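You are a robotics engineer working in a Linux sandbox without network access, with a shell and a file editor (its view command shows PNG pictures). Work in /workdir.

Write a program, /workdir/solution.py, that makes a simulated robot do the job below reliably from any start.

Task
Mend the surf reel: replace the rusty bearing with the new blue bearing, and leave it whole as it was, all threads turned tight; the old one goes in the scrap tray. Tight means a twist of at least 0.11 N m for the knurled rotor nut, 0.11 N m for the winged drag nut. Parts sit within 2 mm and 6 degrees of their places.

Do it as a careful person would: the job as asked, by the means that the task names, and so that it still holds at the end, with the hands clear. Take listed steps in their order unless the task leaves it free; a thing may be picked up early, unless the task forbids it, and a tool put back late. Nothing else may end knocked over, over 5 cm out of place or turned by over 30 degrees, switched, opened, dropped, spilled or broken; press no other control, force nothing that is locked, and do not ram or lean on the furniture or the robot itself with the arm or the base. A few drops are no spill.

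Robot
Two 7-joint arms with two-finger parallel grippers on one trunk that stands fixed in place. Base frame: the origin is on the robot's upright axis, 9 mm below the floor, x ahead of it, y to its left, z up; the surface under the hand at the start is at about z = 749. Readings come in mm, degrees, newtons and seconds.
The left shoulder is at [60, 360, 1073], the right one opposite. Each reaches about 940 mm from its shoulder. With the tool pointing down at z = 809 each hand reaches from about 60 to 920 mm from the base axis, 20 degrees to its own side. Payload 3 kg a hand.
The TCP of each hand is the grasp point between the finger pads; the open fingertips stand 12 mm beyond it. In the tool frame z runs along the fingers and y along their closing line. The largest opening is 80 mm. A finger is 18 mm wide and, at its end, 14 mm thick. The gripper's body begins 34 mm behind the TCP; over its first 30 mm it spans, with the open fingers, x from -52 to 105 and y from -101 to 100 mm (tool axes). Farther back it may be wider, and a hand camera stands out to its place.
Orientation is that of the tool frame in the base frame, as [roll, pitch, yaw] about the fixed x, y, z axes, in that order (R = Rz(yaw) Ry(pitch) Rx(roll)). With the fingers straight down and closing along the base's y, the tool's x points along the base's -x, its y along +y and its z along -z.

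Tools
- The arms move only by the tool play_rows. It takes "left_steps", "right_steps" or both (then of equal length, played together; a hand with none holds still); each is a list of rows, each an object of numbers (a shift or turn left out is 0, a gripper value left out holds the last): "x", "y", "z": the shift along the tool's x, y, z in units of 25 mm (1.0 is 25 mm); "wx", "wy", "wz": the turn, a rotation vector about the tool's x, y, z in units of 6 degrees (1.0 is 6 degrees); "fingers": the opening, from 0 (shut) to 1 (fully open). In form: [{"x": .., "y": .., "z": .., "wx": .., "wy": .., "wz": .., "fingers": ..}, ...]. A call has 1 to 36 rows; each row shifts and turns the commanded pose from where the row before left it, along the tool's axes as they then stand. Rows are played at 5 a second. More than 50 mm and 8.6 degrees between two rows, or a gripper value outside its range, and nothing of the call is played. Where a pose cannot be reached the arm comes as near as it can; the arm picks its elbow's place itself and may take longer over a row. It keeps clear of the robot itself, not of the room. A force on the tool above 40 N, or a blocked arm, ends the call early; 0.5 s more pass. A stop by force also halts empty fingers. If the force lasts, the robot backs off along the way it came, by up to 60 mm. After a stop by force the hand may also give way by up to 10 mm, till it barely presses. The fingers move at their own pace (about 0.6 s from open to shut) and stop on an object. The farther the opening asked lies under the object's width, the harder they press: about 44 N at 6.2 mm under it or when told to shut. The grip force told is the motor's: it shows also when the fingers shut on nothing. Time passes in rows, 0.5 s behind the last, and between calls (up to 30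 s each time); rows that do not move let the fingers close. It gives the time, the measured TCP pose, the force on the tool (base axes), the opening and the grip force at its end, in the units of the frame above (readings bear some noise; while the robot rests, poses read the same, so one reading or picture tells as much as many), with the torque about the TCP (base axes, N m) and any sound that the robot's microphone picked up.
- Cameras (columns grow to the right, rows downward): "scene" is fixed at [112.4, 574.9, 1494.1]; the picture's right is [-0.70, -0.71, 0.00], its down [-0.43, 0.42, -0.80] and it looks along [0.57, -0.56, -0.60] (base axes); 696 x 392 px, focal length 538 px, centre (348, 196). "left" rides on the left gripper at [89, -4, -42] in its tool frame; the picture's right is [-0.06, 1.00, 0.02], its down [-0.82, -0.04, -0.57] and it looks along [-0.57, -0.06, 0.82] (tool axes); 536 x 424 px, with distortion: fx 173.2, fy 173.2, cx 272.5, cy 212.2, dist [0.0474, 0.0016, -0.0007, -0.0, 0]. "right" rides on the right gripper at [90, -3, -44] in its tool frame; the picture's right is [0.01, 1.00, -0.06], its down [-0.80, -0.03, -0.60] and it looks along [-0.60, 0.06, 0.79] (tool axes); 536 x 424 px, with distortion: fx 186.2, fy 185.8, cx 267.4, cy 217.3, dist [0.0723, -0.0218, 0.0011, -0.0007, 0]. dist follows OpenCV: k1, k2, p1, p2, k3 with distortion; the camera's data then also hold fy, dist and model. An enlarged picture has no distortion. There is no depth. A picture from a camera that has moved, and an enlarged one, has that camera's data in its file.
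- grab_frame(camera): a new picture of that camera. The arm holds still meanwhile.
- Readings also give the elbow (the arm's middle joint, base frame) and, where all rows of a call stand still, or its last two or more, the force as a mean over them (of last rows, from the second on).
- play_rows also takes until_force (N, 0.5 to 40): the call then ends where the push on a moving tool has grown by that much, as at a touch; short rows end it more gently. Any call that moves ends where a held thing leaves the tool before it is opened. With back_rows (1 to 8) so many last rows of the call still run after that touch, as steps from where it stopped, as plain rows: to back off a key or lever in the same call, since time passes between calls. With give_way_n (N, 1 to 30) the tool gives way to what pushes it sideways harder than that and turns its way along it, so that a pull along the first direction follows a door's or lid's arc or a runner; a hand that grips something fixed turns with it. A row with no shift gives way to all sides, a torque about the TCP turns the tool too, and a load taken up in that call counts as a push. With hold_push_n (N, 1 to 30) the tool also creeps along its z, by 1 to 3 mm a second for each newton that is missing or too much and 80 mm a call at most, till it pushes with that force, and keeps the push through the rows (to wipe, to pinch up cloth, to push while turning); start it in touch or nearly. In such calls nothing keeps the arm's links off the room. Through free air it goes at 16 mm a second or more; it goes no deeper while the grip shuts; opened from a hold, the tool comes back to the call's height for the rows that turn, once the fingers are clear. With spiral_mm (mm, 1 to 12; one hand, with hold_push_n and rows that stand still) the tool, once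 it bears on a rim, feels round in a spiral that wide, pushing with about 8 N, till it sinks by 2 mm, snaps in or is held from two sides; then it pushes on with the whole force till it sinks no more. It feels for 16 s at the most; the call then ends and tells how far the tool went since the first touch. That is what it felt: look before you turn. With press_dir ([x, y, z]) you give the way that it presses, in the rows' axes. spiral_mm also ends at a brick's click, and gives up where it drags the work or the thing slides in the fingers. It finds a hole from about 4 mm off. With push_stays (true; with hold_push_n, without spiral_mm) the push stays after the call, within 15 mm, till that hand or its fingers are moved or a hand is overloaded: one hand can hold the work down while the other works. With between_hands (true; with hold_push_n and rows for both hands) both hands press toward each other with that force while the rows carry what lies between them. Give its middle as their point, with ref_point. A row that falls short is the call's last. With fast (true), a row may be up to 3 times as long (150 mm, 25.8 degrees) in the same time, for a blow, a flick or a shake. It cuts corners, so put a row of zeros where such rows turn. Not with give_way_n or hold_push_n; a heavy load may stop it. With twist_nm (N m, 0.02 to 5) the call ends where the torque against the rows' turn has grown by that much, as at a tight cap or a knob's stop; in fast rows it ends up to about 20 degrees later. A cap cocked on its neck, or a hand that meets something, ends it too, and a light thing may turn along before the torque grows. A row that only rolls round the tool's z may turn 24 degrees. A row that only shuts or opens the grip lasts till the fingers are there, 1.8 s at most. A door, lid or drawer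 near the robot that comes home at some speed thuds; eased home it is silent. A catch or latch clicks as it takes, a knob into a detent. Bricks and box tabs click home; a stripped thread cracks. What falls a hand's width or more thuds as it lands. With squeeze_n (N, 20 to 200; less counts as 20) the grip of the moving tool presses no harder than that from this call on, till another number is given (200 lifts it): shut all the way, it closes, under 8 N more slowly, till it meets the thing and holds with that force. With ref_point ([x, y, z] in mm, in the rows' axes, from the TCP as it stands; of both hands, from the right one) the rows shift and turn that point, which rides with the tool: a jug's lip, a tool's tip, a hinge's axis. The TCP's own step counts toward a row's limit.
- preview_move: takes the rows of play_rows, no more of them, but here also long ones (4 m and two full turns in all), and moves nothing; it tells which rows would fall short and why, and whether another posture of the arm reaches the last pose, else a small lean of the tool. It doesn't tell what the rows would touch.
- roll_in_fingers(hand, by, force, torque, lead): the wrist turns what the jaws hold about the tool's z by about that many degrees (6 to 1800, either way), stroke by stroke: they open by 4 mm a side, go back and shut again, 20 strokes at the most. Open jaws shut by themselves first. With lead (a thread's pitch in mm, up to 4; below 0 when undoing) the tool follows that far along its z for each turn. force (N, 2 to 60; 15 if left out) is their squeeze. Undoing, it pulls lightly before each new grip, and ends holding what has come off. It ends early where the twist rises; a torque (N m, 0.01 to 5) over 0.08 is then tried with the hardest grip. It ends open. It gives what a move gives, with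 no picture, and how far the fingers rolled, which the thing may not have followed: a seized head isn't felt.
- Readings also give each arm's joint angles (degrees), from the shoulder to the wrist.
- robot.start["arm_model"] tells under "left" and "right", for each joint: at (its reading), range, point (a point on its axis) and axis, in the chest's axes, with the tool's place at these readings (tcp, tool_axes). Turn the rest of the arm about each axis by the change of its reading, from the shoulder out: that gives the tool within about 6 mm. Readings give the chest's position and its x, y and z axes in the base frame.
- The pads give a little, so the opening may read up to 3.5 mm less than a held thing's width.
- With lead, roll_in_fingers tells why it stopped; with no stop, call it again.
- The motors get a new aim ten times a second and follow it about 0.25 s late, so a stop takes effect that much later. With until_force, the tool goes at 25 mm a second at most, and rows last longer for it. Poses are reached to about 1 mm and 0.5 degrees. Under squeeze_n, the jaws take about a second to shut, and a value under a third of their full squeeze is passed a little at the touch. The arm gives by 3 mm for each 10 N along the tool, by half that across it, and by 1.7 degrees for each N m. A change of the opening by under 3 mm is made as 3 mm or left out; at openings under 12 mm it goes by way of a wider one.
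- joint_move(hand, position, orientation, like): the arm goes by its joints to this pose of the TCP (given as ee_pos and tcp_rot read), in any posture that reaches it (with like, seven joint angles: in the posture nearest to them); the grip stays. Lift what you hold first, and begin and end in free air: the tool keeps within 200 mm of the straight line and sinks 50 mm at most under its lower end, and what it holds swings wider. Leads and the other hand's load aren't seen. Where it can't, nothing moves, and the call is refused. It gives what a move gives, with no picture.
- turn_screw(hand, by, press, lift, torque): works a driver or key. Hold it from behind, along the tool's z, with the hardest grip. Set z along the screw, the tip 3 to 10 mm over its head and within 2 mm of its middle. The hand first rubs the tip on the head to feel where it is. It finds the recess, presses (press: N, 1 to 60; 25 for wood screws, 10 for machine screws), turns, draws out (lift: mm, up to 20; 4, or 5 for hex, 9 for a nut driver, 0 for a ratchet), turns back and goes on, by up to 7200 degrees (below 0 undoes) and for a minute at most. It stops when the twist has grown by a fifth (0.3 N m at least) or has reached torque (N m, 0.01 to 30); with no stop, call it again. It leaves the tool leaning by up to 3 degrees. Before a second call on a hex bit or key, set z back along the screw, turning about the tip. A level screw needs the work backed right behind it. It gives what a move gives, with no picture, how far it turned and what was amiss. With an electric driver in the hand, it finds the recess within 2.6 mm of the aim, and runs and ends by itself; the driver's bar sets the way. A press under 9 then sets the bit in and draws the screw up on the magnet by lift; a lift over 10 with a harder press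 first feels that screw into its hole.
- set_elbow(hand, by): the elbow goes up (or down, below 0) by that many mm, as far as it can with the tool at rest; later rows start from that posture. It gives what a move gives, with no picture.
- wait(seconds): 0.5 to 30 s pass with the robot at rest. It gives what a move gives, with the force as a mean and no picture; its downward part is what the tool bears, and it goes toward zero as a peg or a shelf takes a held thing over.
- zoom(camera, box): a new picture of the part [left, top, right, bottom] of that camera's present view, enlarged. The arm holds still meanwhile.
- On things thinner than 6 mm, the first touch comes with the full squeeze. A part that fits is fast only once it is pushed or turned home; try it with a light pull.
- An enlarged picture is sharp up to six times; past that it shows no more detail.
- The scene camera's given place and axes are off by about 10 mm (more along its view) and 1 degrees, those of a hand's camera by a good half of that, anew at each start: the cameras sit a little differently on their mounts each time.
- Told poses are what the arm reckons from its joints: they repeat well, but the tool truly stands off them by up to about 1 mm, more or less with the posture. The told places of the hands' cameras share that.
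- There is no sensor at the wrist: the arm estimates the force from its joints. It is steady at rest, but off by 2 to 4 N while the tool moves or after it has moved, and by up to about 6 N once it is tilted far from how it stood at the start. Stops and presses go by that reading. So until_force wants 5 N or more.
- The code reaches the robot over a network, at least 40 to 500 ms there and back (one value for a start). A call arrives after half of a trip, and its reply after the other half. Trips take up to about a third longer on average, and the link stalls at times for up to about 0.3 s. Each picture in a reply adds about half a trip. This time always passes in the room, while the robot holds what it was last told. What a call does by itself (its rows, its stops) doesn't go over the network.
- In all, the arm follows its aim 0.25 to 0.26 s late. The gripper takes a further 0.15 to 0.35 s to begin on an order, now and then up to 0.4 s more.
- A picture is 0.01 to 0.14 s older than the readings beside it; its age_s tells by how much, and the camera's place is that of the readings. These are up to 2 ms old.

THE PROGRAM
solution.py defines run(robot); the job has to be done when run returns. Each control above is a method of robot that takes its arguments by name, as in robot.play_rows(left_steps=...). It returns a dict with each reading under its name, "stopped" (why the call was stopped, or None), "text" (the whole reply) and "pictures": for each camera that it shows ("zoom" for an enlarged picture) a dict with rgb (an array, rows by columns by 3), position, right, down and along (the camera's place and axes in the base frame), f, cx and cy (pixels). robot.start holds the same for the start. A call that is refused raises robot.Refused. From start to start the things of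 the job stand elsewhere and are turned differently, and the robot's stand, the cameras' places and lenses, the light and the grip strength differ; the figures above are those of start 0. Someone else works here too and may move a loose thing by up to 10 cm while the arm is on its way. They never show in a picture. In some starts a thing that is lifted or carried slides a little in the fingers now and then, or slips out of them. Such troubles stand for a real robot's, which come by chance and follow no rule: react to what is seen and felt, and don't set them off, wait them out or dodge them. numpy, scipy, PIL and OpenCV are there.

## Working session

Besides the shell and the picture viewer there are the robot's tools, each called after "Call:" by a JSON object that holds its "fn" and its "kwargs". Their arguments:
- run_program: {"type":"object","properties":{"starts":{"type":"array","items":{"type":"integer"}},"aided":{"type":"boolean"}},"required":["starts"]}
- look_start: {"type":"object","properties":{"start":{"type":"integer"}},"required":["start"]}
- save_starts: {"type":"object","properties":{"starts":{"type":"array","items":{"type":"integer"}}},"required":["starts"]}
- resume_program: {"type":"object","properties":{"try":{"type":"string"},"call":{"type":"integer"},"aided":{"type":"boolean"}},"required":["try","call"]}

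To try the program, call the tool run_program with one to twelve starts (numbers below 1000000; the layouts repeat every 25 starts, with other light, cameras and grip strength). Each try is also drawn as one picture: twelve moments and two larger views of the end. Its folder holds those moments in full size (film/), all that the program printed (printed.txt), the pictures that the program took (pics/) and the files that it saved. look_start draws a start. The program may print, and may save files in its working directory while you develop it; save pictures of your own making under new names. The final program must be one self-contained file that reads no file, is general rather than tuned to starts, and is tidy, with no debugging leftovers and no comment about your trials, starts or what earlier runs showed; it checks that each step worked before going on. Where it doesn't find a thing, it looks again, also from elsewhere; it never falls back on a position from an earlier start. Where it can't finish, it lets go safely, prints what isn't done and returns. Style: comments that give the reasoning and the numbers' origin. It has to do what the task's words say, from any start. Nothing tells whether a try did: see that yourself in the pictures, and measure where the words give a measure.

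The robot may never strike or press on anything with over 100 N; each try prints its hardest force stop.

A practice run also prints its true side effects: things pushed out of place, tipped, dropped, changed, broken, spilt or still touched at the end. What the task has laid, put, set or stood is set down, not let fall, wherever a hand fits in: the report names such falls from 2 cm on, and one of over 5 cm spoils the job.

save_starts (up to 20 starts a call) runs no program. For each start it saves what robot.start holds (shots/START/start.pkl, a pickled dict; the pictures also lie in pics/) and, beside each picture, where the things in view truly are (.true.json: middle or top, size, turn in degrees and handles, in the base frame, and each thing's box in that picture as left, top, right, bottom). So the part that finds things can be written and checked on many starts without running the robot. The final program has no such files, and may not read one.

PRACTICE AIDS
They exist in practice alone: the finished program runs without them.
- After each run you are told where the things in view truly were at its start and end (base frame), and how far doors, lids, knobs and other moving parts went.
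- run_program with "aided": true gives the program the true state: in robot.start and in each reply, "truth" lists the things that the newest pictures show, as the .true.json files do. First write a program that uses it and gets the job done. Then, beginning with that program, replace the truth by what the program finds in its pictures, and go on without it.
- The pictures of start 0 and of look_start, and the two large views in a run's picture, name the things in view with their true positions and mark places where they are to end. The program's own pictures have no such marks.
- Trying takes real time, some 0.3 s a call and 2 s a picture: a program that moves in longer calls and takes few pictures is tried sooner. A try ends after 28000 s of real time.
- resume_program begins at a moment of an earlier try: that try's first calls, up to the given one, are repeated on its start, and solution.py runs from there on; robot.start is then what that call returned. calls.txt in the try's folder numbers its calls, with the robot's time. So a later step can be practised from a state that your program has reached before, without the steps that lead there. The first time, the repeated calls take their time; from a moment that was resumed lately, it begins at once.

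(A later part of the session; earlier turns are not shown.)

```bash
cd /workdir; ls dev; wc -l dev/*.py; cat dev/mk.sh; cat dev/a_head.py dev/b_view.py dev/c_hand.py
```

```text
a_head.py
b_view.py
base.py
base2.py
c_hand.py
cases.pk
cases.py
cases2.pk
coll.py
coll2.py
coll3.py
crops.py
d_fit.py
dr.sh
e1.py
e2.py
e3.py
e4.py
e5.py
e_reel.py
ed.py
f_part.py
g_bench.py
h_job.py
lib.py
m.sh
mk.sh
mont.py
old
ortho.py
tr.sh
y_run.py
z_log.py
z_trace.py
    92 dev/a_head.py
    45 dev/b_view.py
    98 dev/base.py
    91 dev/base2.py
   237 dev/c_hand.py
    14 dev/cases.py
    46 dev/coll.py
    13 dev/coll2.py
    23 dev/coll3.py
    15 dev/crops.py
    45 dev/d_fit.py
    19 dev/e1.py
    24 dev/e2.py
    33 dev/e3.py
    11 dev/e4.py
    33 dev/e5.py
    96 dev/e_reel.py
     9 dev/ed.py
   142 dev/f_part.py
   407 dev/g_bench.py
   431 dev/h_job.py
    30 dev/lib.py
    10 dev/mont.py
    24 dev/ortho.py
     5 dev/y_run.py
    14 dev/z_log.py
    51 dev/z_trace.py
  2058 total
cd /workdir; cat dev/[a-h]_*.py dev/y_run.py dev/z_log.py dev/z_trace.py dev/e1.py $(for e in "$@"; do echo dev/$e.py; done) > solution.py; python3 -m py_compile solution.py && python3 -m pyflakes solution.py 2>/dev/null
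import math
from contextlib import suppress
from dataclasses import dataclass, replace
from itertools import product

import cv2
import numpy as np
from scipy.optimize import least_squares
from scipy.spatial.transform import Rotation

UP = np.array([0.0, 0.0, 1.0])
UPRIGHT, ON_EDGE, UPSIDE_DOWN = (0, 0), (90, 0), (180, 0)  # ways to lie: tilt, and spin about the own axis

# Points of the hand, in tool axes.
TCP = np.zeros(3)
TIPS = np.array([0.0, 0.0, 12.0])
CORNER = np.array([-9.0, 0.0, 12.0])  # the fingertips' lowest edge when the camera's side is raised
CAMERA = np.array([89.0, 0.0, -42.0])

TABLE = 745.0  # roughly, as the task gives it; only the first look goes by this

# Heights on the reel, in mm above the table.
NECK_TOP = 91.0
PINION_TOP = 121.0
FLANGE_RIM = 156.0
SHAFT_TOP = 166.0
CRUISE = 190.0  # clears the whole reel
ROTOR_ARM = 36.0  # from the axis to the middle of either arm
THREAD = 6.0  # both threads are six turns of 1 mm
TRIES = 4

# Matches of a picture with a shape: a part in plain view gives 0.45 to 0.9, a small one
# on its edge or a half hidden one from 0.2, and other things on the table up to 0.4.
GOOD, FAIR = 0.42, 0.18


class Stuck(Exception):
    """A step failed and trying it again didn't help."""


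class Slipped(Exception):
    """The part that was being carried has left the fingers."""


@dataclass(frozen=True)
class Grip:
    foot: tuple  # where the part's foot then is, in tool axes
    width: float  # what the jaws read on it; 0 if that can't be foreseen
    opening: float  # enough to pass over it, not enough to meet its neighbours
    lean: float = 0.0
    rights: bool = False  # whether leaning back stands the fallen part up


@dataclass(eq=False)
class Part:
    name: str
    seat: float  # height of its foot on the reel
    grip: Grip  # for taking it off and putting it on
    waist: tuple  # where else it can be gripped, however it lies: height, width, distance from its axis
    shape: "Shape"
    place: np.ndarray = None  # its foot, as last known, while it is on the table
    angle: float = 0.0  # which way it points there
    lie: tuple = UPRIGHT

    def placed(self, points):
        """Points given from its middle, where they are on the table."""
        return self.place + self.shape.rest_height(self.lie) * UP + points @ turned(self.angle, *self.lie).T


def wrapped(degrees, period=360):
    return (degrees + period / 2) % period - period / 2


def heading(degrees):
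    return np.array([math.cos(math.radians(degrees)), math.sin(math.radians(degrees)), 0.0])


def at_height(place, z):
    return np.array([place[0], place[1], z])


def turned(angle, tilt, spin=0.0):
    """Axes of a thing that is spun about its own axis and tilted toward the direction `angle`."""
    return Rotation.from_euler("ZYZ", [angle, tilt, spin], degrees=True).as_matrix()


def attitude(yaw, lean=0.0):
    """Tool axes for fingers pointing down. At yaw 0 the camera is on the robot's side;
    a positive lean lowers the camera's side, a negative one raises it."""
    return turned(yaw, -lean) @ np.diag([-1.0, 1.0, -1.0])


class View:
    """A picture with its camera, corrected by `fix` (shift in mm, turn in degrees, camera axes).
    `white` is the colour that this camera gives the grey table."""

    def __init__(self, picture, fix=np.zeros(6), white=None):
        self.picture = picture
        self.rgb = np.asarray(picture["rgb"], np.float32)
        self.white = np.median(self.rgb) if white is None else white
        self.focal = np.array([picture["f"], picture.get("fy") or picture["f"]])
        self.middle = np.array([picture["cx"], picture["cy"]])
        self.correct(fix)

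    def correct(self, fix):
        told = np.array([self.picture[k] for k in ("right", "down", "along")], float).T
        self.eye = np.array(self.picture["position"], float) + told @ fix[:3]
        self.axes = told @ Rotation.from_rotvec(fix[3:], degrees=True).as_matrix()

    def project(self, points):
        seen = (np.asarray(points, float) - self.eye) @ self.axes
        depth = np.maximum(seen[..., 2], 1.0)
        x, y = seen[..., 0] / depth, seen[..., 1] / depth
        if self.picture.get("dist") is not None:
            k1, k2, p1, p2, k3 = self.picture["dist"]
            r2 = np.minimum(x * x + y * y, 3.5)  # the polynomial folds back outside the picture
            gain = 1 + r2 * (k1 + r2 * (k2 + r2 * k3))
            x, y = (x * gain + 2 * p1 * x * y + p2 * (r2 + 2 * x * x),
                    y * gain + 2 * p2 * x * y + p1 * (r2 + 2 * y * y))
        return np.stack([x, y], -1) * self.focal + self.middle

    def colours(self, points, image=None):
        """What the picture (or an image of its size) shows at the points; NaN outside it."""
        image = self.rgb if image is None else image
        pixels = self.project(points).astype(np.float32)
        flat = pixels.reshape(-1, 1, 2)
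        values = [cv2.remap(image, flat[i:i + 30000], None, cv2.INTER_LINEAR, borderValue=(np.nan,) * 4)
                  for i in range(0, len(flat), 30000)]  # remap takes under 2**15 rows
        return np.concatenate(values).reshape(pixels.shape[:-1] + image.shape[2:])

    def on_level(self, pixels, z):
        """Where the rays through pixels of an undistorted picture meet the height z."""
        flat = (np.asarray(pixels, float) - self.middle) / self.focal
        rays = np.concatenate([flat, np.ones(flat.shape[:-1] + (1,))], -1) @ self.axes.T
        return self.eye + rays * ((z - self.eye[2]) / rays[..., 2])[..., None]


class Hand:
    """One arm with its camera. A pose is a yaw, a lean and the place of `point`, which rides with the tool."""

    def __init__(self, robot, side):
        self.robot, self.side = robot, side
        self.sign = 1 if side == "left" else -1  # the right arm's yaws mirror the left's
        self.reply = robot.start
        self.point = TCP
        self.load = None  # the grip in which it carries a part
        self.fix, self.white = np.zeros(6), None  # see View
        self.shoulder = np.array([60.0, self.sign * 360.0, 1073.0])
        self.yaw = self.lean = 0.0
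        self.resync()
        self.first_picture = robot.start["pictures"][side]
        self.first_pose = self.tcp, self.axes

    def read(self, name):
        return np.array(self.reply[f"{self.side}_{name}"], float)

    @property
    def tcp(self):
        return self.read("ee_pos")

    @property
    def axes(self):
        return Rotation.from_euler("xyz", self.read("tcp_rot"), degrees=True).as_matrix()

    @property
    def place(self):
        return self.tcp + self.axes @ self.point

    @property
    def aim(self):
        return self.sent_tcp + self.sent_axes @ self.point - self.nudge

    @property
    def width(self):
        return float(self.read("width"))

    def resync(self):
        """Rows are relative to the commanded pose, which after a stop is where the tool stands."""
        self.sent_tcp, self.sent_axes, self.nudge = self.tcp, self.axes, np.zeros(3)
        closing = self.sent_axes[:, 1]
        yaw = self.yaw + wrapped(math.degrees(math.atan2(-closing[0], closing[1])) - self.yaw)
        tipped = attitude(yaw).T @ self.sent_axes
        lean = math.degrees(math.atan2(-tipped[0, 2], tipped[2, 2]))
        if math.hypot(yaw - self.yaw, lean - self.lean) > 1:
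            self.yaw, self.lean = yaw, lean

    def drop_drift(self):
        """In free air the tool stands where it was sent. If it doesn't, the reckoning of that has gone astray."""
        if np.linalg.norm(self.tcp - self.sent_tcp) > 1.8:
            self.rest()
            self.resync()

    def reaches(self, tcp, axes):
        """Whether the pose is in reach with the elbow still bent; a straight arm flips its posture.
        By the arm model the wrist is 207 mm behind the TCP and 88 mm aside, 719 mm from the shoulder at most."""
        to_wrist = tcp - 207 * axes[:, 2] - self.shoulder
        along = to_wrist @ axes[:, 2]
        across = np.linalg.norm(to_wrist - along * axes[:, 2]) - 88
        return 250 < math.hypot(along, across) < 712

    def towards(self, tcp):
        """The nearest place that the upright hand reaches, on the level line from the shoulder."""
        for share in 1 + np.array(sorted(range(-35, 60), key=abs)) / 50:
            drawn = self.shoulder + (tcp - self.shoulder) * (share, share, 1)
            if self.reaches(drawn, attitude(0)):
                return drawn
        return tcp

    def outward(self, place):
        x, y, _ = place - self.shoulder
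        return math.degrees(math.atan2(y, x))

    def side_yaw(self, place):
        """The yaw for a raised camera: fingers 75 degrees across the forearm, since in line with it the wrist locks."""
        return self.outward(place) - self.sign * 105

    def yaws(self, first, second):
        """Two yaws given for the left arm as this arm's, the lower first."""
        return sorted((self.sign * first, self.sign * second))

    def play(self, rows, **options):
        """False where the robot ended the move early."""
        for i in range(0, len(rows), 36):
            self.reply = self.robot.play_rows(**{f"{self.side}_steps": rows[i:i + 36]}, **options)
            short = self.reply["stopped"] or "out of reach" in self.reply["text"]
            slipped = self.load and self.width < self.load.width - 4
            if short or slipped:
                self.resync()
                if slipped:
                    self.load = None
                    raise Slipped
                return False
        return True

    def row(self, shift, spin):
        """The next row. The robot rounds shifts to 0.1 mm, which would add up if it weren't followed here."""
        shift, spin = np.round(shift, 1), np.round(spin, 2)
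        self.sent_tcp = self.sent_tcp + self.sent_axes @ shift
        self.sent_axes = self.sent_axes @ Rotation.from_rotvec(spin, degrees=True).as_matrix()
        return dict(zip(("x", "y", "z", "wx", "wy", "wz"), map(float, (*shift / 25, *spin / 6))))

    def rows_to(self, place, axes):
        shift = self.sent_axes.T @ (place + self.nudge - axes @ self.point - self.sent_tcp)
        spin = Rotation.from_matrix(self.sent_axes.T @ axes).as_rotvec(degrees=True)
        excess = max(np.linalg.norm(shift) / 49, np.linalg.norm(spin) / 8.4)  # over a row's limits
        if excess <= 1:
            return [self.row(shift, spin)]
        return [self.row(shift / excess, spin / excess)] + self.rows_to(place, axes)

    def follow(self, legs, step=40.0, turn=7.5, **options):
        """Move in straight legs (place, yaw, lean), by at most `step` mm and `turn` degrees a row."""
        rows, start = [], np.r_[self.aim, self.yaw, self.lean]
        for end in map(np.hstack, legs):
            count = max(1, np.linalg.norm((end - start)[:3]) / step, np.linalg.norm((end - start)[3:]) / turn)
            for pose in np.linspace(start, end, math.ceil(count) + 1)[1:]:
                rows += self.rows_to(pose[:3], attitude(*pose[3:]))
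            start = end
        self.yaw = (self.yaw + legs[-1][1]) / 2  # so that a stop on the way is read as the right turn
        if not self.play(rows, **options):
            return False
        _, self.yaw, self.lean = legs[-1]
        return True

    def move(self, goal, yaw=None, lean=None, **options):
        leg = goal, self.yaw if yaw is None else yaw, self.lean if lean is None else lean
        return self.follow([leg], **options)

    def stand_aside(self):
        self.point = TCP
        self.move(np.array([380.0, self.sign * 580.0, 1180.0]), 0.0, 0.0)

    @property
    def wound_up(self):
        """Moves close by the shoulder wind its first and third joints toward their ends (164 degrees)."""
        first, _, third = self.read("joint angles")[:3]
        return abs(first) > 130 or abs(third) > 100

    def unwind(self, lowest):
        """Go back to the arm's first posture, high above the table, if the TCP can first be raised over `lowest`."""
        home = {name: list(map(float, self.robot.start[f"{self.side}_{reading}"])) for name, reading in (
            ("position", "ee_pos"), ("orientation", "tcp_rot"), ("like", "joint angles"))}
        self.point = TCP
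        self.move(self.towards(at_height(self.aim, max(self.aim[2], lowest + 60))))
        if self.tcp[2] > lowest:
            with suppress(self.robot.Refused):
                self.reply = self.robot.joint_move(hand=self.side, **home)
                self.yaw = 0.0
                self.resync()

    def roll(self, degrees, rise=0.0):
        """Turn the upright hand about its own axis, anticlockwise from above, which may be done in long rows."""
        count = max(1, math.ceil(abs(degrees) / 22))
        rises = np.diff(np.linspace(0, rise, count + 1).round(1))
        self.yaw += degrees / 2
        if not self.play([self.row(-UP * each, -UP * degrees / count) for each in rises]):
            return False
        self.yaw += degrees / 2
        return True

    def feel(self, goal, force=8.0, step=4.0):
        """Go straight up or down to the goal; False if something is in the way.
        The force reading is noisy, so a stop counts only if it comes again at the same height."""
        yaw, lean = self.yaw, self.lean
        back = math.copysign(3.0, self.aim[2] - goal[2])
        last = math.inf
        for _ in range(6):
            if self.move(goal, yaw, lean, step=step, until_force=force):
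                return True
            height = self.place[2]
            if abs(height - last) < 1.5:
                break
            last, step = height, min(step, 2.0)
            self.move(at_height(goal, height + back), yaw, lean)
        return False

    def press(self, force, lowest):
        """Push straight down till the tool bears about that force; False if it sinks to `lowest` instead.
        The arm gives 0.3 mm a newton or more, so steps of that size never overshoot."""
        free = self.read("contact_force")[2]
        for _ in range(25):
            missing = force + free - self.read("contact_force")[2]
            if missing < 2 or self.place[2] < lowest or not self.move(self.aim - 0.3 * missing * UP, step=2):
                break
        return self.place[2] > lowest

    def open(self, opening):
        """Open the jaws and make sure that they have, as they sometimes start late."""
        self.load = None
        for _ in range(3):
            self.play([{"fingers": opening / 80}])
            if abs(self.width - opening) < 3.2:
                break

    def grip(self, width, squeeze=200):
        self.play([{"fingers": 0.0}], squeeze_n=squeeze)
        if self.width > width + 1:
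            self.rest()
        return self.holds(width)

    def holds(self, width):
        return abs(self.width - width) < 2.0

    def settle(self, goal, within=0.5):
        """Joint friction leaves the tool up to a millimetre off its aim. Nudge it there,
        by less than the whole error, which would overshoot, and never so far that it presses."""
        for _ in range(6):
            if np.linalg.norm((goal - self.place) * (1, 1, 0.5)) < within:
                break
            self.nudge = np.clip(self.nudge + 0.7 * (self.aim - self.place), -2, 2)
            self.move(goal)

    def rest(self):
        """The tool creeps on for a moment after a move, and a picture is older than its pose."""
        self.play([{}, {}])

    def picture(self):
        self.rest()
        self.reply = {**self.reply, **self.robot.grab_frame(camera=self.side)}
        return View(self.reply["pictures"][self.side], self.fix)

    def close_up(self, target, radius):
        """An enlarged picture of the ball round the target."""
        self.rest()
        tcp, axes = self.first_pose
        corners = target + radius * np.vstack([np.eye(3), -np.eye(3)])
        pixels = View(self.first_picture, self.fix).project(tcp + (corners - self.tcp) @ self.axes @ axes.T)
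        size = np.array(self.first_picture["rgb"].shape[1::-1])
        half = size / 2 * np.clip(1.1 * (np.ptp(pixels, axis=0) / size).max(), 1 / 6, 0.9)
        middle = np.clip(pixels.mean(0), half, size - half)
        box = [int(v) for v in (*(middle - half), *(middle + half))]
        self.reply = {**self.reply, **self.robot.zoom(camera=self.side, box=box)}
        return View(self.reply["pictures"]["zoom"], self.fix, self.white)
```

```bash
cd /workdir; cat dev/h_job.py dev/y_run.py
```

```text
class Repair:
    """The steps on the reel, as its leaflet shows them."""

    def __init__(self, robot):
        self.robot = robot
        self.hands = [Hand(robot, "left"), Hand(robot, "right")]
        self.drag_nut = Part("drag nut", 156.7, Grip((0, 0, 25.5), 6.2, 30), (2.3, 32.3, 0), Shape(
            (black, 4, 16.7, 0, 4.6), (black, 0, 15.5, 4.6, 18.8, -3.5, 3.5),
            lies=((0, 90), (133, 0), (94, 90), UPSIDE_DOWN)))
        self.spool = Part("spool", 107.8, Grip((0, 0, 51), 54, 70), (20, 55.5, 0), Shape(
            (orange, 25.5, 27.5, 0, 27), (orange, 3.5, 25.5, 24, 27), (teal, 3.5, 24, 27, 45.3),
            (pale, 3.5, 27, 45.3, 49), lies=(UPRIGHT, (93, 0), UPSIDE_DOWN)))
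        self.shim = Part("shim", 127, Grip((0, 0, 12.7), 20.5, 30), (2.5, 20.5, 0), Shape((red, 3.5, 10.5, 0, 5)))
        self.gear = Part("clicker gear", 121, Grip((0, 0, 12.8), 14.2, 24), (3, 14.5, 0), Shape(
            (pale, 3.4, 7.4, 0, 6), ribs=18))
        self.rotor_nut = Part("rotor nut", 106, Grip((0, 0, 21), 19.1, 27), (8, 19.8, 0), Shape(
            (brass, 5.5, 7.5, 0, 4), (brass, 5.5, 10.2, 4, 13), ribs=20, lies=(UPRIGHT, ON_EDGE, UPSIDE_DOWN)))
        self.rotor = Part("rotor", 84, Grip((0, ROTOR_ARM, 59), 7, 16), (45, 9, ROTOR_ARM), Shape(
            (black, 17, 23, 0, 17), (black, 5.5, 23, 17, 22), (black, 23, 33.5, 4, 10, -5, 5),
            (black, 33, 37, 10, 56, -5, 5), (pale, 37.7, 38.7, 53, 56, 0, 40),
            lies=(UPRIGHT, (73, 0), (73, 35), (73, -35), (90, 152), (90, -152), (117, 180))))
        self.retainer = Part("retainer", 91, Grip((-7.7, 0, 14.5), 32.3, 43, -35), (5, 32, 0), Shape(
            (pale, 11.5, 15.9, 0, 10), (pale, 6, 11.5, 8, 10), lies=(UPRIGHT, ON_EDGE, UPSIDE_DOWN)))
        self.old = Part("rusty bearing", 88, Grip((0, 0, 15), 20.7, 32), (5.5, 21, 0), Shape((rusty, 5.3, 10.5, 0, 11)))
        self.new = replace(self.old, name="blue bearing", shape=Shape(
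            (pale, 5.5, 6.6, 0, 11), (blue, 6.6, 9.1, 0, 11), (pale, 9.1, 10.6, 0, 11)))
        self.hand = self.bench = self.axis = None
        self.wing = self.slack = None
        self.nut_turns = THREAD

    def on_axis(self, height):
        return self.axis + height * UP

    @property
    def level(self):
        """Height of the hand's point above the table."""
        return self.hand.place[2] - self.axis[2]

    @property
    def between_arms(self):
        """The yaw at which the fingers pass between the rotor's arms."""
        return self.bench.facing - 90 * self.hand.sign

    def by_arm(self, side):
        """The grip on the rotor's arm to the hand's left (+1) or right (-1)."""
        return replace(self.rotor.grip, foot=(0, -side * ROTOR_ARM, self.rotor.grip.foot[2]))

    def approach(self, height, yaw, lean, point, opening):
        if not self.bench.travel(self.on_axis(height), yaw, lean, point, opening):
            raise Stuck("the fingers don't get to the reel")
        self.hand.settle(self.on_axis(height))

    # ----- Finding things -----

    def reel_guesses(self):
        """Likely places by the first pictures; after those, by each hand's camera from over its side of the table."""
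        pictures = self.robot.start["pictures"]
        yield from reel_candidates([View(picture) for picture in pictures.values()])
        for hand, aside in product(tuple(self.hands), (0, 250)):
            self.lead_with(hand)
            hand.move(np.array([480.0, hand.sign * aside, 1150.0]), 0.0, 0.0)
            yield from reel_candidates([hand.picture(), View(pictures["scene"])])

    def lead_with(self, hand):
        self.hand, hand.point = hand, TCP
        self.hands.sort(key=lambda each: each is not hand)
        self.hands[1].stand_aside()

    def find_reel(self):
        for foot in self.reel_guesses():
            self.lead_with(min(self.hands, key=lambda hand: np.linalg.norm(foot - hand.shoulder)))
            seen = self.measure_reel(foot + FLANGE_RIM * UP)
            if seen:
                self.axis, self.slack, self.wing, facing = seen
                self.rotor.grip = self.by_arm(self.hand.sign)
                self.bench = Bench(self.hands, self.axis, facing, [
                    self.drag_nut, self.spool, self.shim, self.gear, self.rotor_nut, self.rotor, self.retainer,
                    self.old, self.new])
                return self.bench.use(self.hand)
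        raise Stuck("the reel wasn't found")

    def measure_reel(self, guess):
        """The reel's foot, the turns that its drag nut is short of tight, and the directions
        of that nut's wing and of the rotor; None if it isn't at the guess."""
        hand = self.hand
        views = []
        for point, height, yaw, lean in (
                (TCP, 135, 0, 0), (TCP, 135, -90 * hand.sign, 0), (CAMERA, 160, hand.side_yaw(guess), -35),
                (TCP, 135, -180 * hand.sign, 0), (CAMERA, 150, -180 * hand.sign, 0),
                (CAMERA, 260, -180 * hand.sign, 0)):
            hand.point = point
            hand.move(guess + height * UP, yaw, lean)
            views.append(hand.close_up(guess, 50 if views else 70))
            seen, match = spot_flange(views[-1], guess, 35)
            if match < 0.5:
                return None
            if len(views) == 1:
                guess = seen
        fix, flange, nut, misfit = calibrate(views, guess)
        if misfit > 0.3:
            return None
        hand.fix = fix
        foot = at_height(nut, flange[2] - FLANGE_RIM)
        slack = float(np.clip(nut[2] - flange[2] - 4.9, 0, THREAD))  # the rims are 4.9 mm apart when tight
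        shape = self.drag_nut.shape
        wing = shape.spot(views, nut - 4.6 * UP, 3, shape.lies[:1])[1] % 180
        return foot, slack, wing, wrapped(rotor_angle(views, foot + self.rotor.seat * UP))

    def feel_shaft(self):
        """The camera places the reel to a millimetre or so, touch does better: the shut fingers
        rest on the bared shaft, then they pinch it from two sides, which draws the hand onto it."""
        hand, top = self.hand, self.on_axis(SHAFT_TOP)
        self.approach(SHAFT_TOP + 4, self.bench.facing, 0, TIPS, 0)
        if not hand.press(9, top[2] - 4):
            raise Stuck("the shaft isn't where the reel was seen")
        self.axis[2] = hand.place[2] - SHAFT_TOP
        hand.move(top + 3 * UP)
        hand.open(16)
        for yaw in (self.bench.facing, self.between_arms):
            hand.move(self.on_axis(SHAFT_TOP - 12), yaw)
            if hand.grip(6):
                closing = heading(yaw + 90)
                self.axis += closing * (closing @ (hand.place - self.axis))
            hand.open(16)

    def find_things(self):
        self.bench.locate_tray()
        self.bench.locate(self.new)

    def yaw_on_reel(self, part):
        if part.grip.lean:
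            return self.hand.side_yaw(self.axis)
        if part is self.drag_nut:
            return self.hand.yaws(-180, 0)[1]
        if part is self.rotor_nut:
            return self.between_arms + 45
        if part in (self.shim, self.gear):
            return self.between_arms
        if part is self.rotor and abs(wrapped(self.hand.yaw - part.angle)) > 90:
            return self.bench.facing - 180 * self.hand.sign
        return self.bench.facing

    # ----- The rotor and its nut -----

    def square_rotor(self, within=2):
        """The rotor spins freely and the fingers brush it; turn it back to how it stood. Gives its direction."""
        hand, facing = self.hand, self.bench.facing
        foot = self.on_axis(self.rotor.seat)
        for _ in range(TRIES + 3):
            error = wrapped(rotor_angle(self.bench.look_round(self.on_axis(140), 48), foot) - facing)
            if abs(error) < within:
                return facing + error
            turn = float(np.clip(-error, -60, 60))
            halfway = facing + wrapped(error + turn / 2 + 30 * hand.sign, 180) - 30 * hand.sign
            nearer = np.sign(heading(halfway + 90) @ (hand.shoulder - foot))
            if self.bench.pick(self.rotor, foot, halfway - turn / 2, self.by_arm(nearer), 20):
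                with suppress(Slipped):
                    hand.move(hand.aim, halfway + turn / 2, turn=4)
                hand.open(self.rotor.grip.opening)
        raise Stuck("the rotor can't be turned back")

    def nut_strokes(self, way, **options):
        """Turn the rotor nut stroke by stroke, anticlockwise for way +1, yielding the angle of each.
        The palm meets the shaft before upright fingers reach the seated nut. Leaning by 25 degrees
        they get down to 115.3 mm, and the rotor's arms leave them a quarter turn."""
        hand, width = self.hand, self.rotor_nut.grip.width
        yaws = [yaw for yaw in self.between_arms + way * np.arange(-44, 45, 2)
                if hand.reaches(self.on_axis(130), attitude(yaw, 25))]
        grip, clear = self.on_axis(116), self.on_axis(118.5)
        self.approach(145, self.between_arms, 25, (5, 0, 12), 25)
        if not yaws or not hand.feel(clear):
            raise Stuck("the fingers don't get down to the rotor nut")
        misses = 0
        while misses < 3:
            hand.follow([(clear, hand.yaw, 25)] + [(place, yaws[0], 25) for place in np.linspace(clear, grip, 4)])
            start = hand.yaw
            if hand.grip(width):
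                hand.move(grip, yaws[-1], **options)
            turned = abs(hand.yaw - start) * hand.holds(width)
            misses = 0 if turned else misses + 1
            hand.open(25)
            yield turned

    def leave_nut(self):
        hand = self.hand
        hand.follow([(self.on_axis(118.5), yaw, 25) for yaw in (hand.yaw, self.between_arms)])

    # ----- Taking apart -----

    def take_off(self, part, loosen=None):
        """Take the part off the reel and stand it on the table."""
        self.bench.survey()
        slipped = False
        for _ in range(TRIES):
            try:
                if loosen() if loosen else self.bench.pick(part, self.on_axis(part.seat), self.yaw_on_reel(part)):
                    self.lift_off(part)
                    return self.bench.set_down(part, self.hand)
                self.hand.open(part.grip.opening)
                if slipped:  # and not back down the shaft
                    return self.bench.locate(part)
            except Slipped:
                slipped = True
                self.hand.open(part.grip.opening)
        raise Stuck(f"the {part.name} won't come off")

    def lift_off(self, part):
        """Draw the gripped part up off the shaft. Where it binds, a twist frees it; pushing it back would wedge it."""
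        hand = self.hand
        self.bench.held, hand.load = part, part.grip
        above, yaw, lean = at_height(hand.place, self.axis[2] + SHAFT_TOP + 6), hand.yaw, hand.lean
        for twist in (10, -10) * 3:
            if hand.move(above, yaw, lean, step=5, until_force=12):
                return
            hand.move(at_height(above, hand.place[2] + 2), yaw + twist, lean, turn=4)
        raise Stuck(f"the {part.name} is jammed on the shaft")

    def regrip_wing(self, yaw, turns, squeeze):
        """Let go of the drag nut, which is so many turns from tight, swing back to the yaw and grip it anew."""
        hand, nut = self.hand, self.drag_nut
        hand.open(42)  # the wing is 31 mm long
        hand.roll(yaw - hand.yaw)
        hand.point = np.array(nut.grip.foot)
        for higher in (0, 1, 2):  # should the fingertips catch the round hub, which ends just under them
            foot = self.on_axis(nut.seat + np.clip(turns, 0, THREAD) + higher)
            hand.move(foot)
            hand.settle(foot, 0.7)
            if hand.grip(nut.grip.width, squeeze):
                return True
            hand.open(nut.grip.opening)
        return False

    def undo_drag_nut(self):
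        hand, nut = self.hand, self.drag_nut
        low, high = hand.yaws(-180, 0)
        if not self.bench.pick(nut, self.on_axis(nut.seat + self.slack), low + self.wing, squeeze=25):
            return False
        turns = self.slack
        while True:
            stroke = high - hand.yaw
            hand.roll(stroke, np.clip(THREAD - turns, 0, stroke / 360))
            turns += stroke / 360
            if turns > THREAD + 0.4:
                self.slack, self.wing = THREAD, 0  # as it stands if it slips back onto the shaft
                return hand.grip(nut.grip.width)
            if not self.regrip_wing(low, turns, squeeze=25):
                return False

    def undo_rotor_nut(self):
        nut = self.rotor_nut
        for _, turned in zip(range(50), self.nut_strokes(+1)):
            self.nut_turns -= turned / 360
            if self.nut_turns < -0.1:
                break
        self.nut_turns = 1.0  # should it not come off
        self.leave_nut()
        return self.bench.pick(nut, self.on_axis(nut.seat + THREAD - 0.6), self.between_arms)

    def ease_rotor(self):
        """Lifted by one arm, the rotor binds on the retainer and takes it along, unless it is twisted meanwhile."""
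        yaw, seat = self.square_rotor(within=15), self.rotor.seat
        if not self.bench.pick(self.rotor, self.on_axis(seat), yaw):
            return False
        self.hand.follow([(self.on_axis(seat + rise), yaw + twist, 0)
                          for rise, twist in ((3, 12), (7, -12), (11, 12), (14, 0))], turn=4)
        return True

    def pull_old_bearing(self):
        hand, old = self.hand, self.old
        yaw = hand.side_yaw(self.axis)
        self.approach(PINION_TOP + 15, yaw, -40, CORNER, 28)
        hand.feel(self.on_axis(NECK_TOP + 3))
        if hand.feel(self.on_axis(NECK_TOP - 5), force=6, step=1) or abs(self.level - NECK_TOP) > 2.5:
            raise Stuck("the fingers don't get down to the rusty bearing")
        bottom = self.level + 0.3
        way = 1
        for rise, pull in ((5, 4.0), (34, 8.0)):
            hand.open(28)
            hand.move(self.on_axis(bottom), yaw - 20 * way, -40)
            hand.settle(self.on_axis(bottom), 0.5)
            if not hand.grip(old.grip.width):
                hand.open(28)
                return self.bench.pick(old, self.on_axis(PINION_TOP), self.bench.facing)
            for _ in range(14):
                hand.move(self.on_axis(self.level + pull), yaw + 20 * way, turn=4)
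                way = -way
                if self.level > bottom + rise or not hand.holds(old.grip.width):
                    break
        return hand.holds(old.grip.width)

    # ----- Putting together -----

    def put_on(self, part, rests_at=None):
        """Fetch the part and lower it down the shaft till it rests; the hand still holds it."""
        hand = self.hand
        rests_at = rests_at or part.seat
        above = self.on_axis(SHAFT_TOP + 3)
        for _ in range(TRIES + 1):
            self.bench.fetch(part, hand)
            yaw = self.yaw_on_reel(part)
            try:
                if self.bench.travel(above, yaw, part.grip.lean):
                    hand.settle(above)
                    if hand.feel(self.on_axis(max(SHAFT_TOP - 6, rests_at - 1.2)), force=6, step=1.5):
                        hand.feel(self.on_axis(rests_at - 1.2))
                if self.level > rests_at + 3:
                    self.lift_off(part)
                    self.bench.set_down(part, hand)
            except Slipped:  # perhaps down the shaft
                hand.open(part.grip.opening)
                self.bench.pick(part, self.on_axis(rests_at), yaw)
            if hand.load:
                part.place = hand.load = None
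                return
        raise Stuck(f"the {part.name} won't go on")

    def refit(self, part):
        self.put_on(part)
        self.hand.open(part.grip.opening)

    def fit_new_bearing(self):
        hand, new = self.hand, self.new
        self.put_on(new, PINION_TOP)
        yaw = hand.yaw
        for twist, depth in ((-30, 4.5), (0, 5), (-30, 5.5), (0, 5.5)):
            hand.move(self.on_axis(PINION_TOP - depth), yaw + twist * hand.sign, 0)
        hand.move(self.on_axis(self.level))
        hand.open(new.grip.opening)
        top = new.seat + new.shape.height
        self.approach(PINION_TOP + 15, hand.side_yaw(self.axis), -40, CORNER, 14)
        if not hand.press(32, self.axis[2] + top - 3) or self.level > top + 1.2:
            raise Stuck("the blue bearing won't go home")
        hand.move(self.on_axis(top + 4), step=4)
        hand.open(28)

    def fit_rotor_nut(self):
        hand, nut = self.hand, self.rotor_nut
        self.put_on(nut, nut.seat + THREAD + 0.5)
        hand.roll(-90, -0.6)
        hand.open(nut.grip.opening)
        turns, stops = 0.25, 0
        for _, turned in zip(range(60), self.nut_strokes(-1, twist_nm=0.14)):
            turns += turned / 360
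            stops = stops + 1 if 0 < turned < 40 else 0
            if stops >= 3 and turns > THREAD:
                break
        else:
            raise Stuck("the rotor nut doesn't get tight")
        self.leave_nut()
        next(self.nut_strokes(-1))
        self.leave_nut()

    def fit_drag_nut(self):
        hand, nut = self.hand, self.drag_nut
        self.put_on(nut, nut.seat + THREAD)
        low, high = hand.yaws(-180, 0)
        hand.grip(nut.grip.width, squeeze=20)
        turned = 0.0
        while hand.width < nut.grip.width + 1.8:
            if turned > (THREAD + 2) * 360:
                raise Stuck("the drag nut doesn't get tight")
            if hand.yaw < low + 1 and not self.regrip_wing(high, THREAD - turned / 360, squeeze=20):
                raise Stuck("the drag nut can't be gripped")
            stroke = min(hand.yaw - low, max(15, THREAD * 360 - 15 - turned))
            hand.roll(-stroke, -stroke / 360)
            turned += stroke
        hand.open(44)

    def check_reel(self):
        self.bench.rise()
        seen = self.measure_reel(self.on_axis(FLANGE_RIM))
        if not seen:
            raise Stuck("the reel doesn't look as it did")
        foot, slack, _, facing = seen
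        if np.linalg.norm(foot - self.axis) > 1.5 or slack > 0.6 or abs(wrapped(facing - self.bench.facing)) > 6:
            raise Stuck("a part doesn't sit as it did")

    def steps(self):
        return [
            ("find the reel", self.find_reel),
            ("find the blue bearing and the scrap tray", self.find_things),
            ("take off the drag nut", lambda: self.take_off(self.drag_nut, self.undo_drag_nut)),
            ("take off the spool", lambda: self.take_off(self.spool)),
            ("feel the shaft", self.feel_shaft),
            ("take off the shim", lambda: self.take_off(self.shim)),
            ("take off the clicker gear", lambda: self.take_off(self.gear)),
            ("take off the rotor nut", lambda: self.take_off(self.rotor_nut, self.undo_rotor_nut)),
            ("take off the rotor", lambda: self.take_off(self.rotor, self.ease_rotor)),
            ("take off the retainer", lambda: self.take_off(self.retainer)),
            ("take off the rusty bearing", lambda: self.take_off(self.old, self.pull_old_bearing)),
            ("put the rusty bearing in the scrap tray", lambda: self.bench.scrap(self.old)),
            ("fit the blue bearing", self.fit_new_bearing),
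            ("refit the retainer", lambda: self.refit(self.retainer)),
            ("refit the rotor", lambda: self.refit(self.rotor)),
            ("refit and tighten the rotor nut", self.fit_rotor_nut),
            ("turn the rotor back", self.square_rotor),
            ("refit the clicker gear", lambda: self.refit(self.gear)),
            ("refit the shim", lambda: self.refit(self.shim)),
            ("refit the spool", lambda: self.refit(self.spool)),
            ("refit and tighten the drag nut", self.fit_drag_nut),
            ("check the reel", self.check_reel),
            ("check the scrap tray", lambda: self.bench.scrap(self.old)),
        ]

    def work(self):
        """Do the steps in their order; gives the names of those that aren't done."""
        steps = self.steps()
        for n, (name, step) in enumerate(steps):
            try:
                step()
                self.bench.use(self.hand)
            except (Stuck, self.robot.Refused) as trouble:
                print(f"Couldn't {name}: {trouble}.")
                return [name for name, _ in steps[n:]]
        return []

    def leave(self):
        """Set down what a hand still carries, and take the hands clear."""
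        hand = self.bench.hand if self.bench else self.hands[0]
        with suppress(Stuck, Slipped):
            if hand.load and hand.place[2] > self.axis[2] + SHAFT_TOP:
                self.bench.set_down(self.bench.held, hand)
        with suppress(Slipped):
            if hand.load:
                hand.feel(at_height(hand.aim, self.axis[2]))
        hand.open(min(hand.width + 8, 80))
        if self.bench:
            hand.feel(at_height(hand.aim, max(hand.aim[2], self.axis[2] + CRUISE + 40)), force=15, step=5)
        hand.stand_aside()


def run(robot):
    repair = Repair(robot)
    undone = repair.work()
    repair.leave()
    print("Not done: " + "; ".join(undone) + "." if undone else "The reel is mended.")
```

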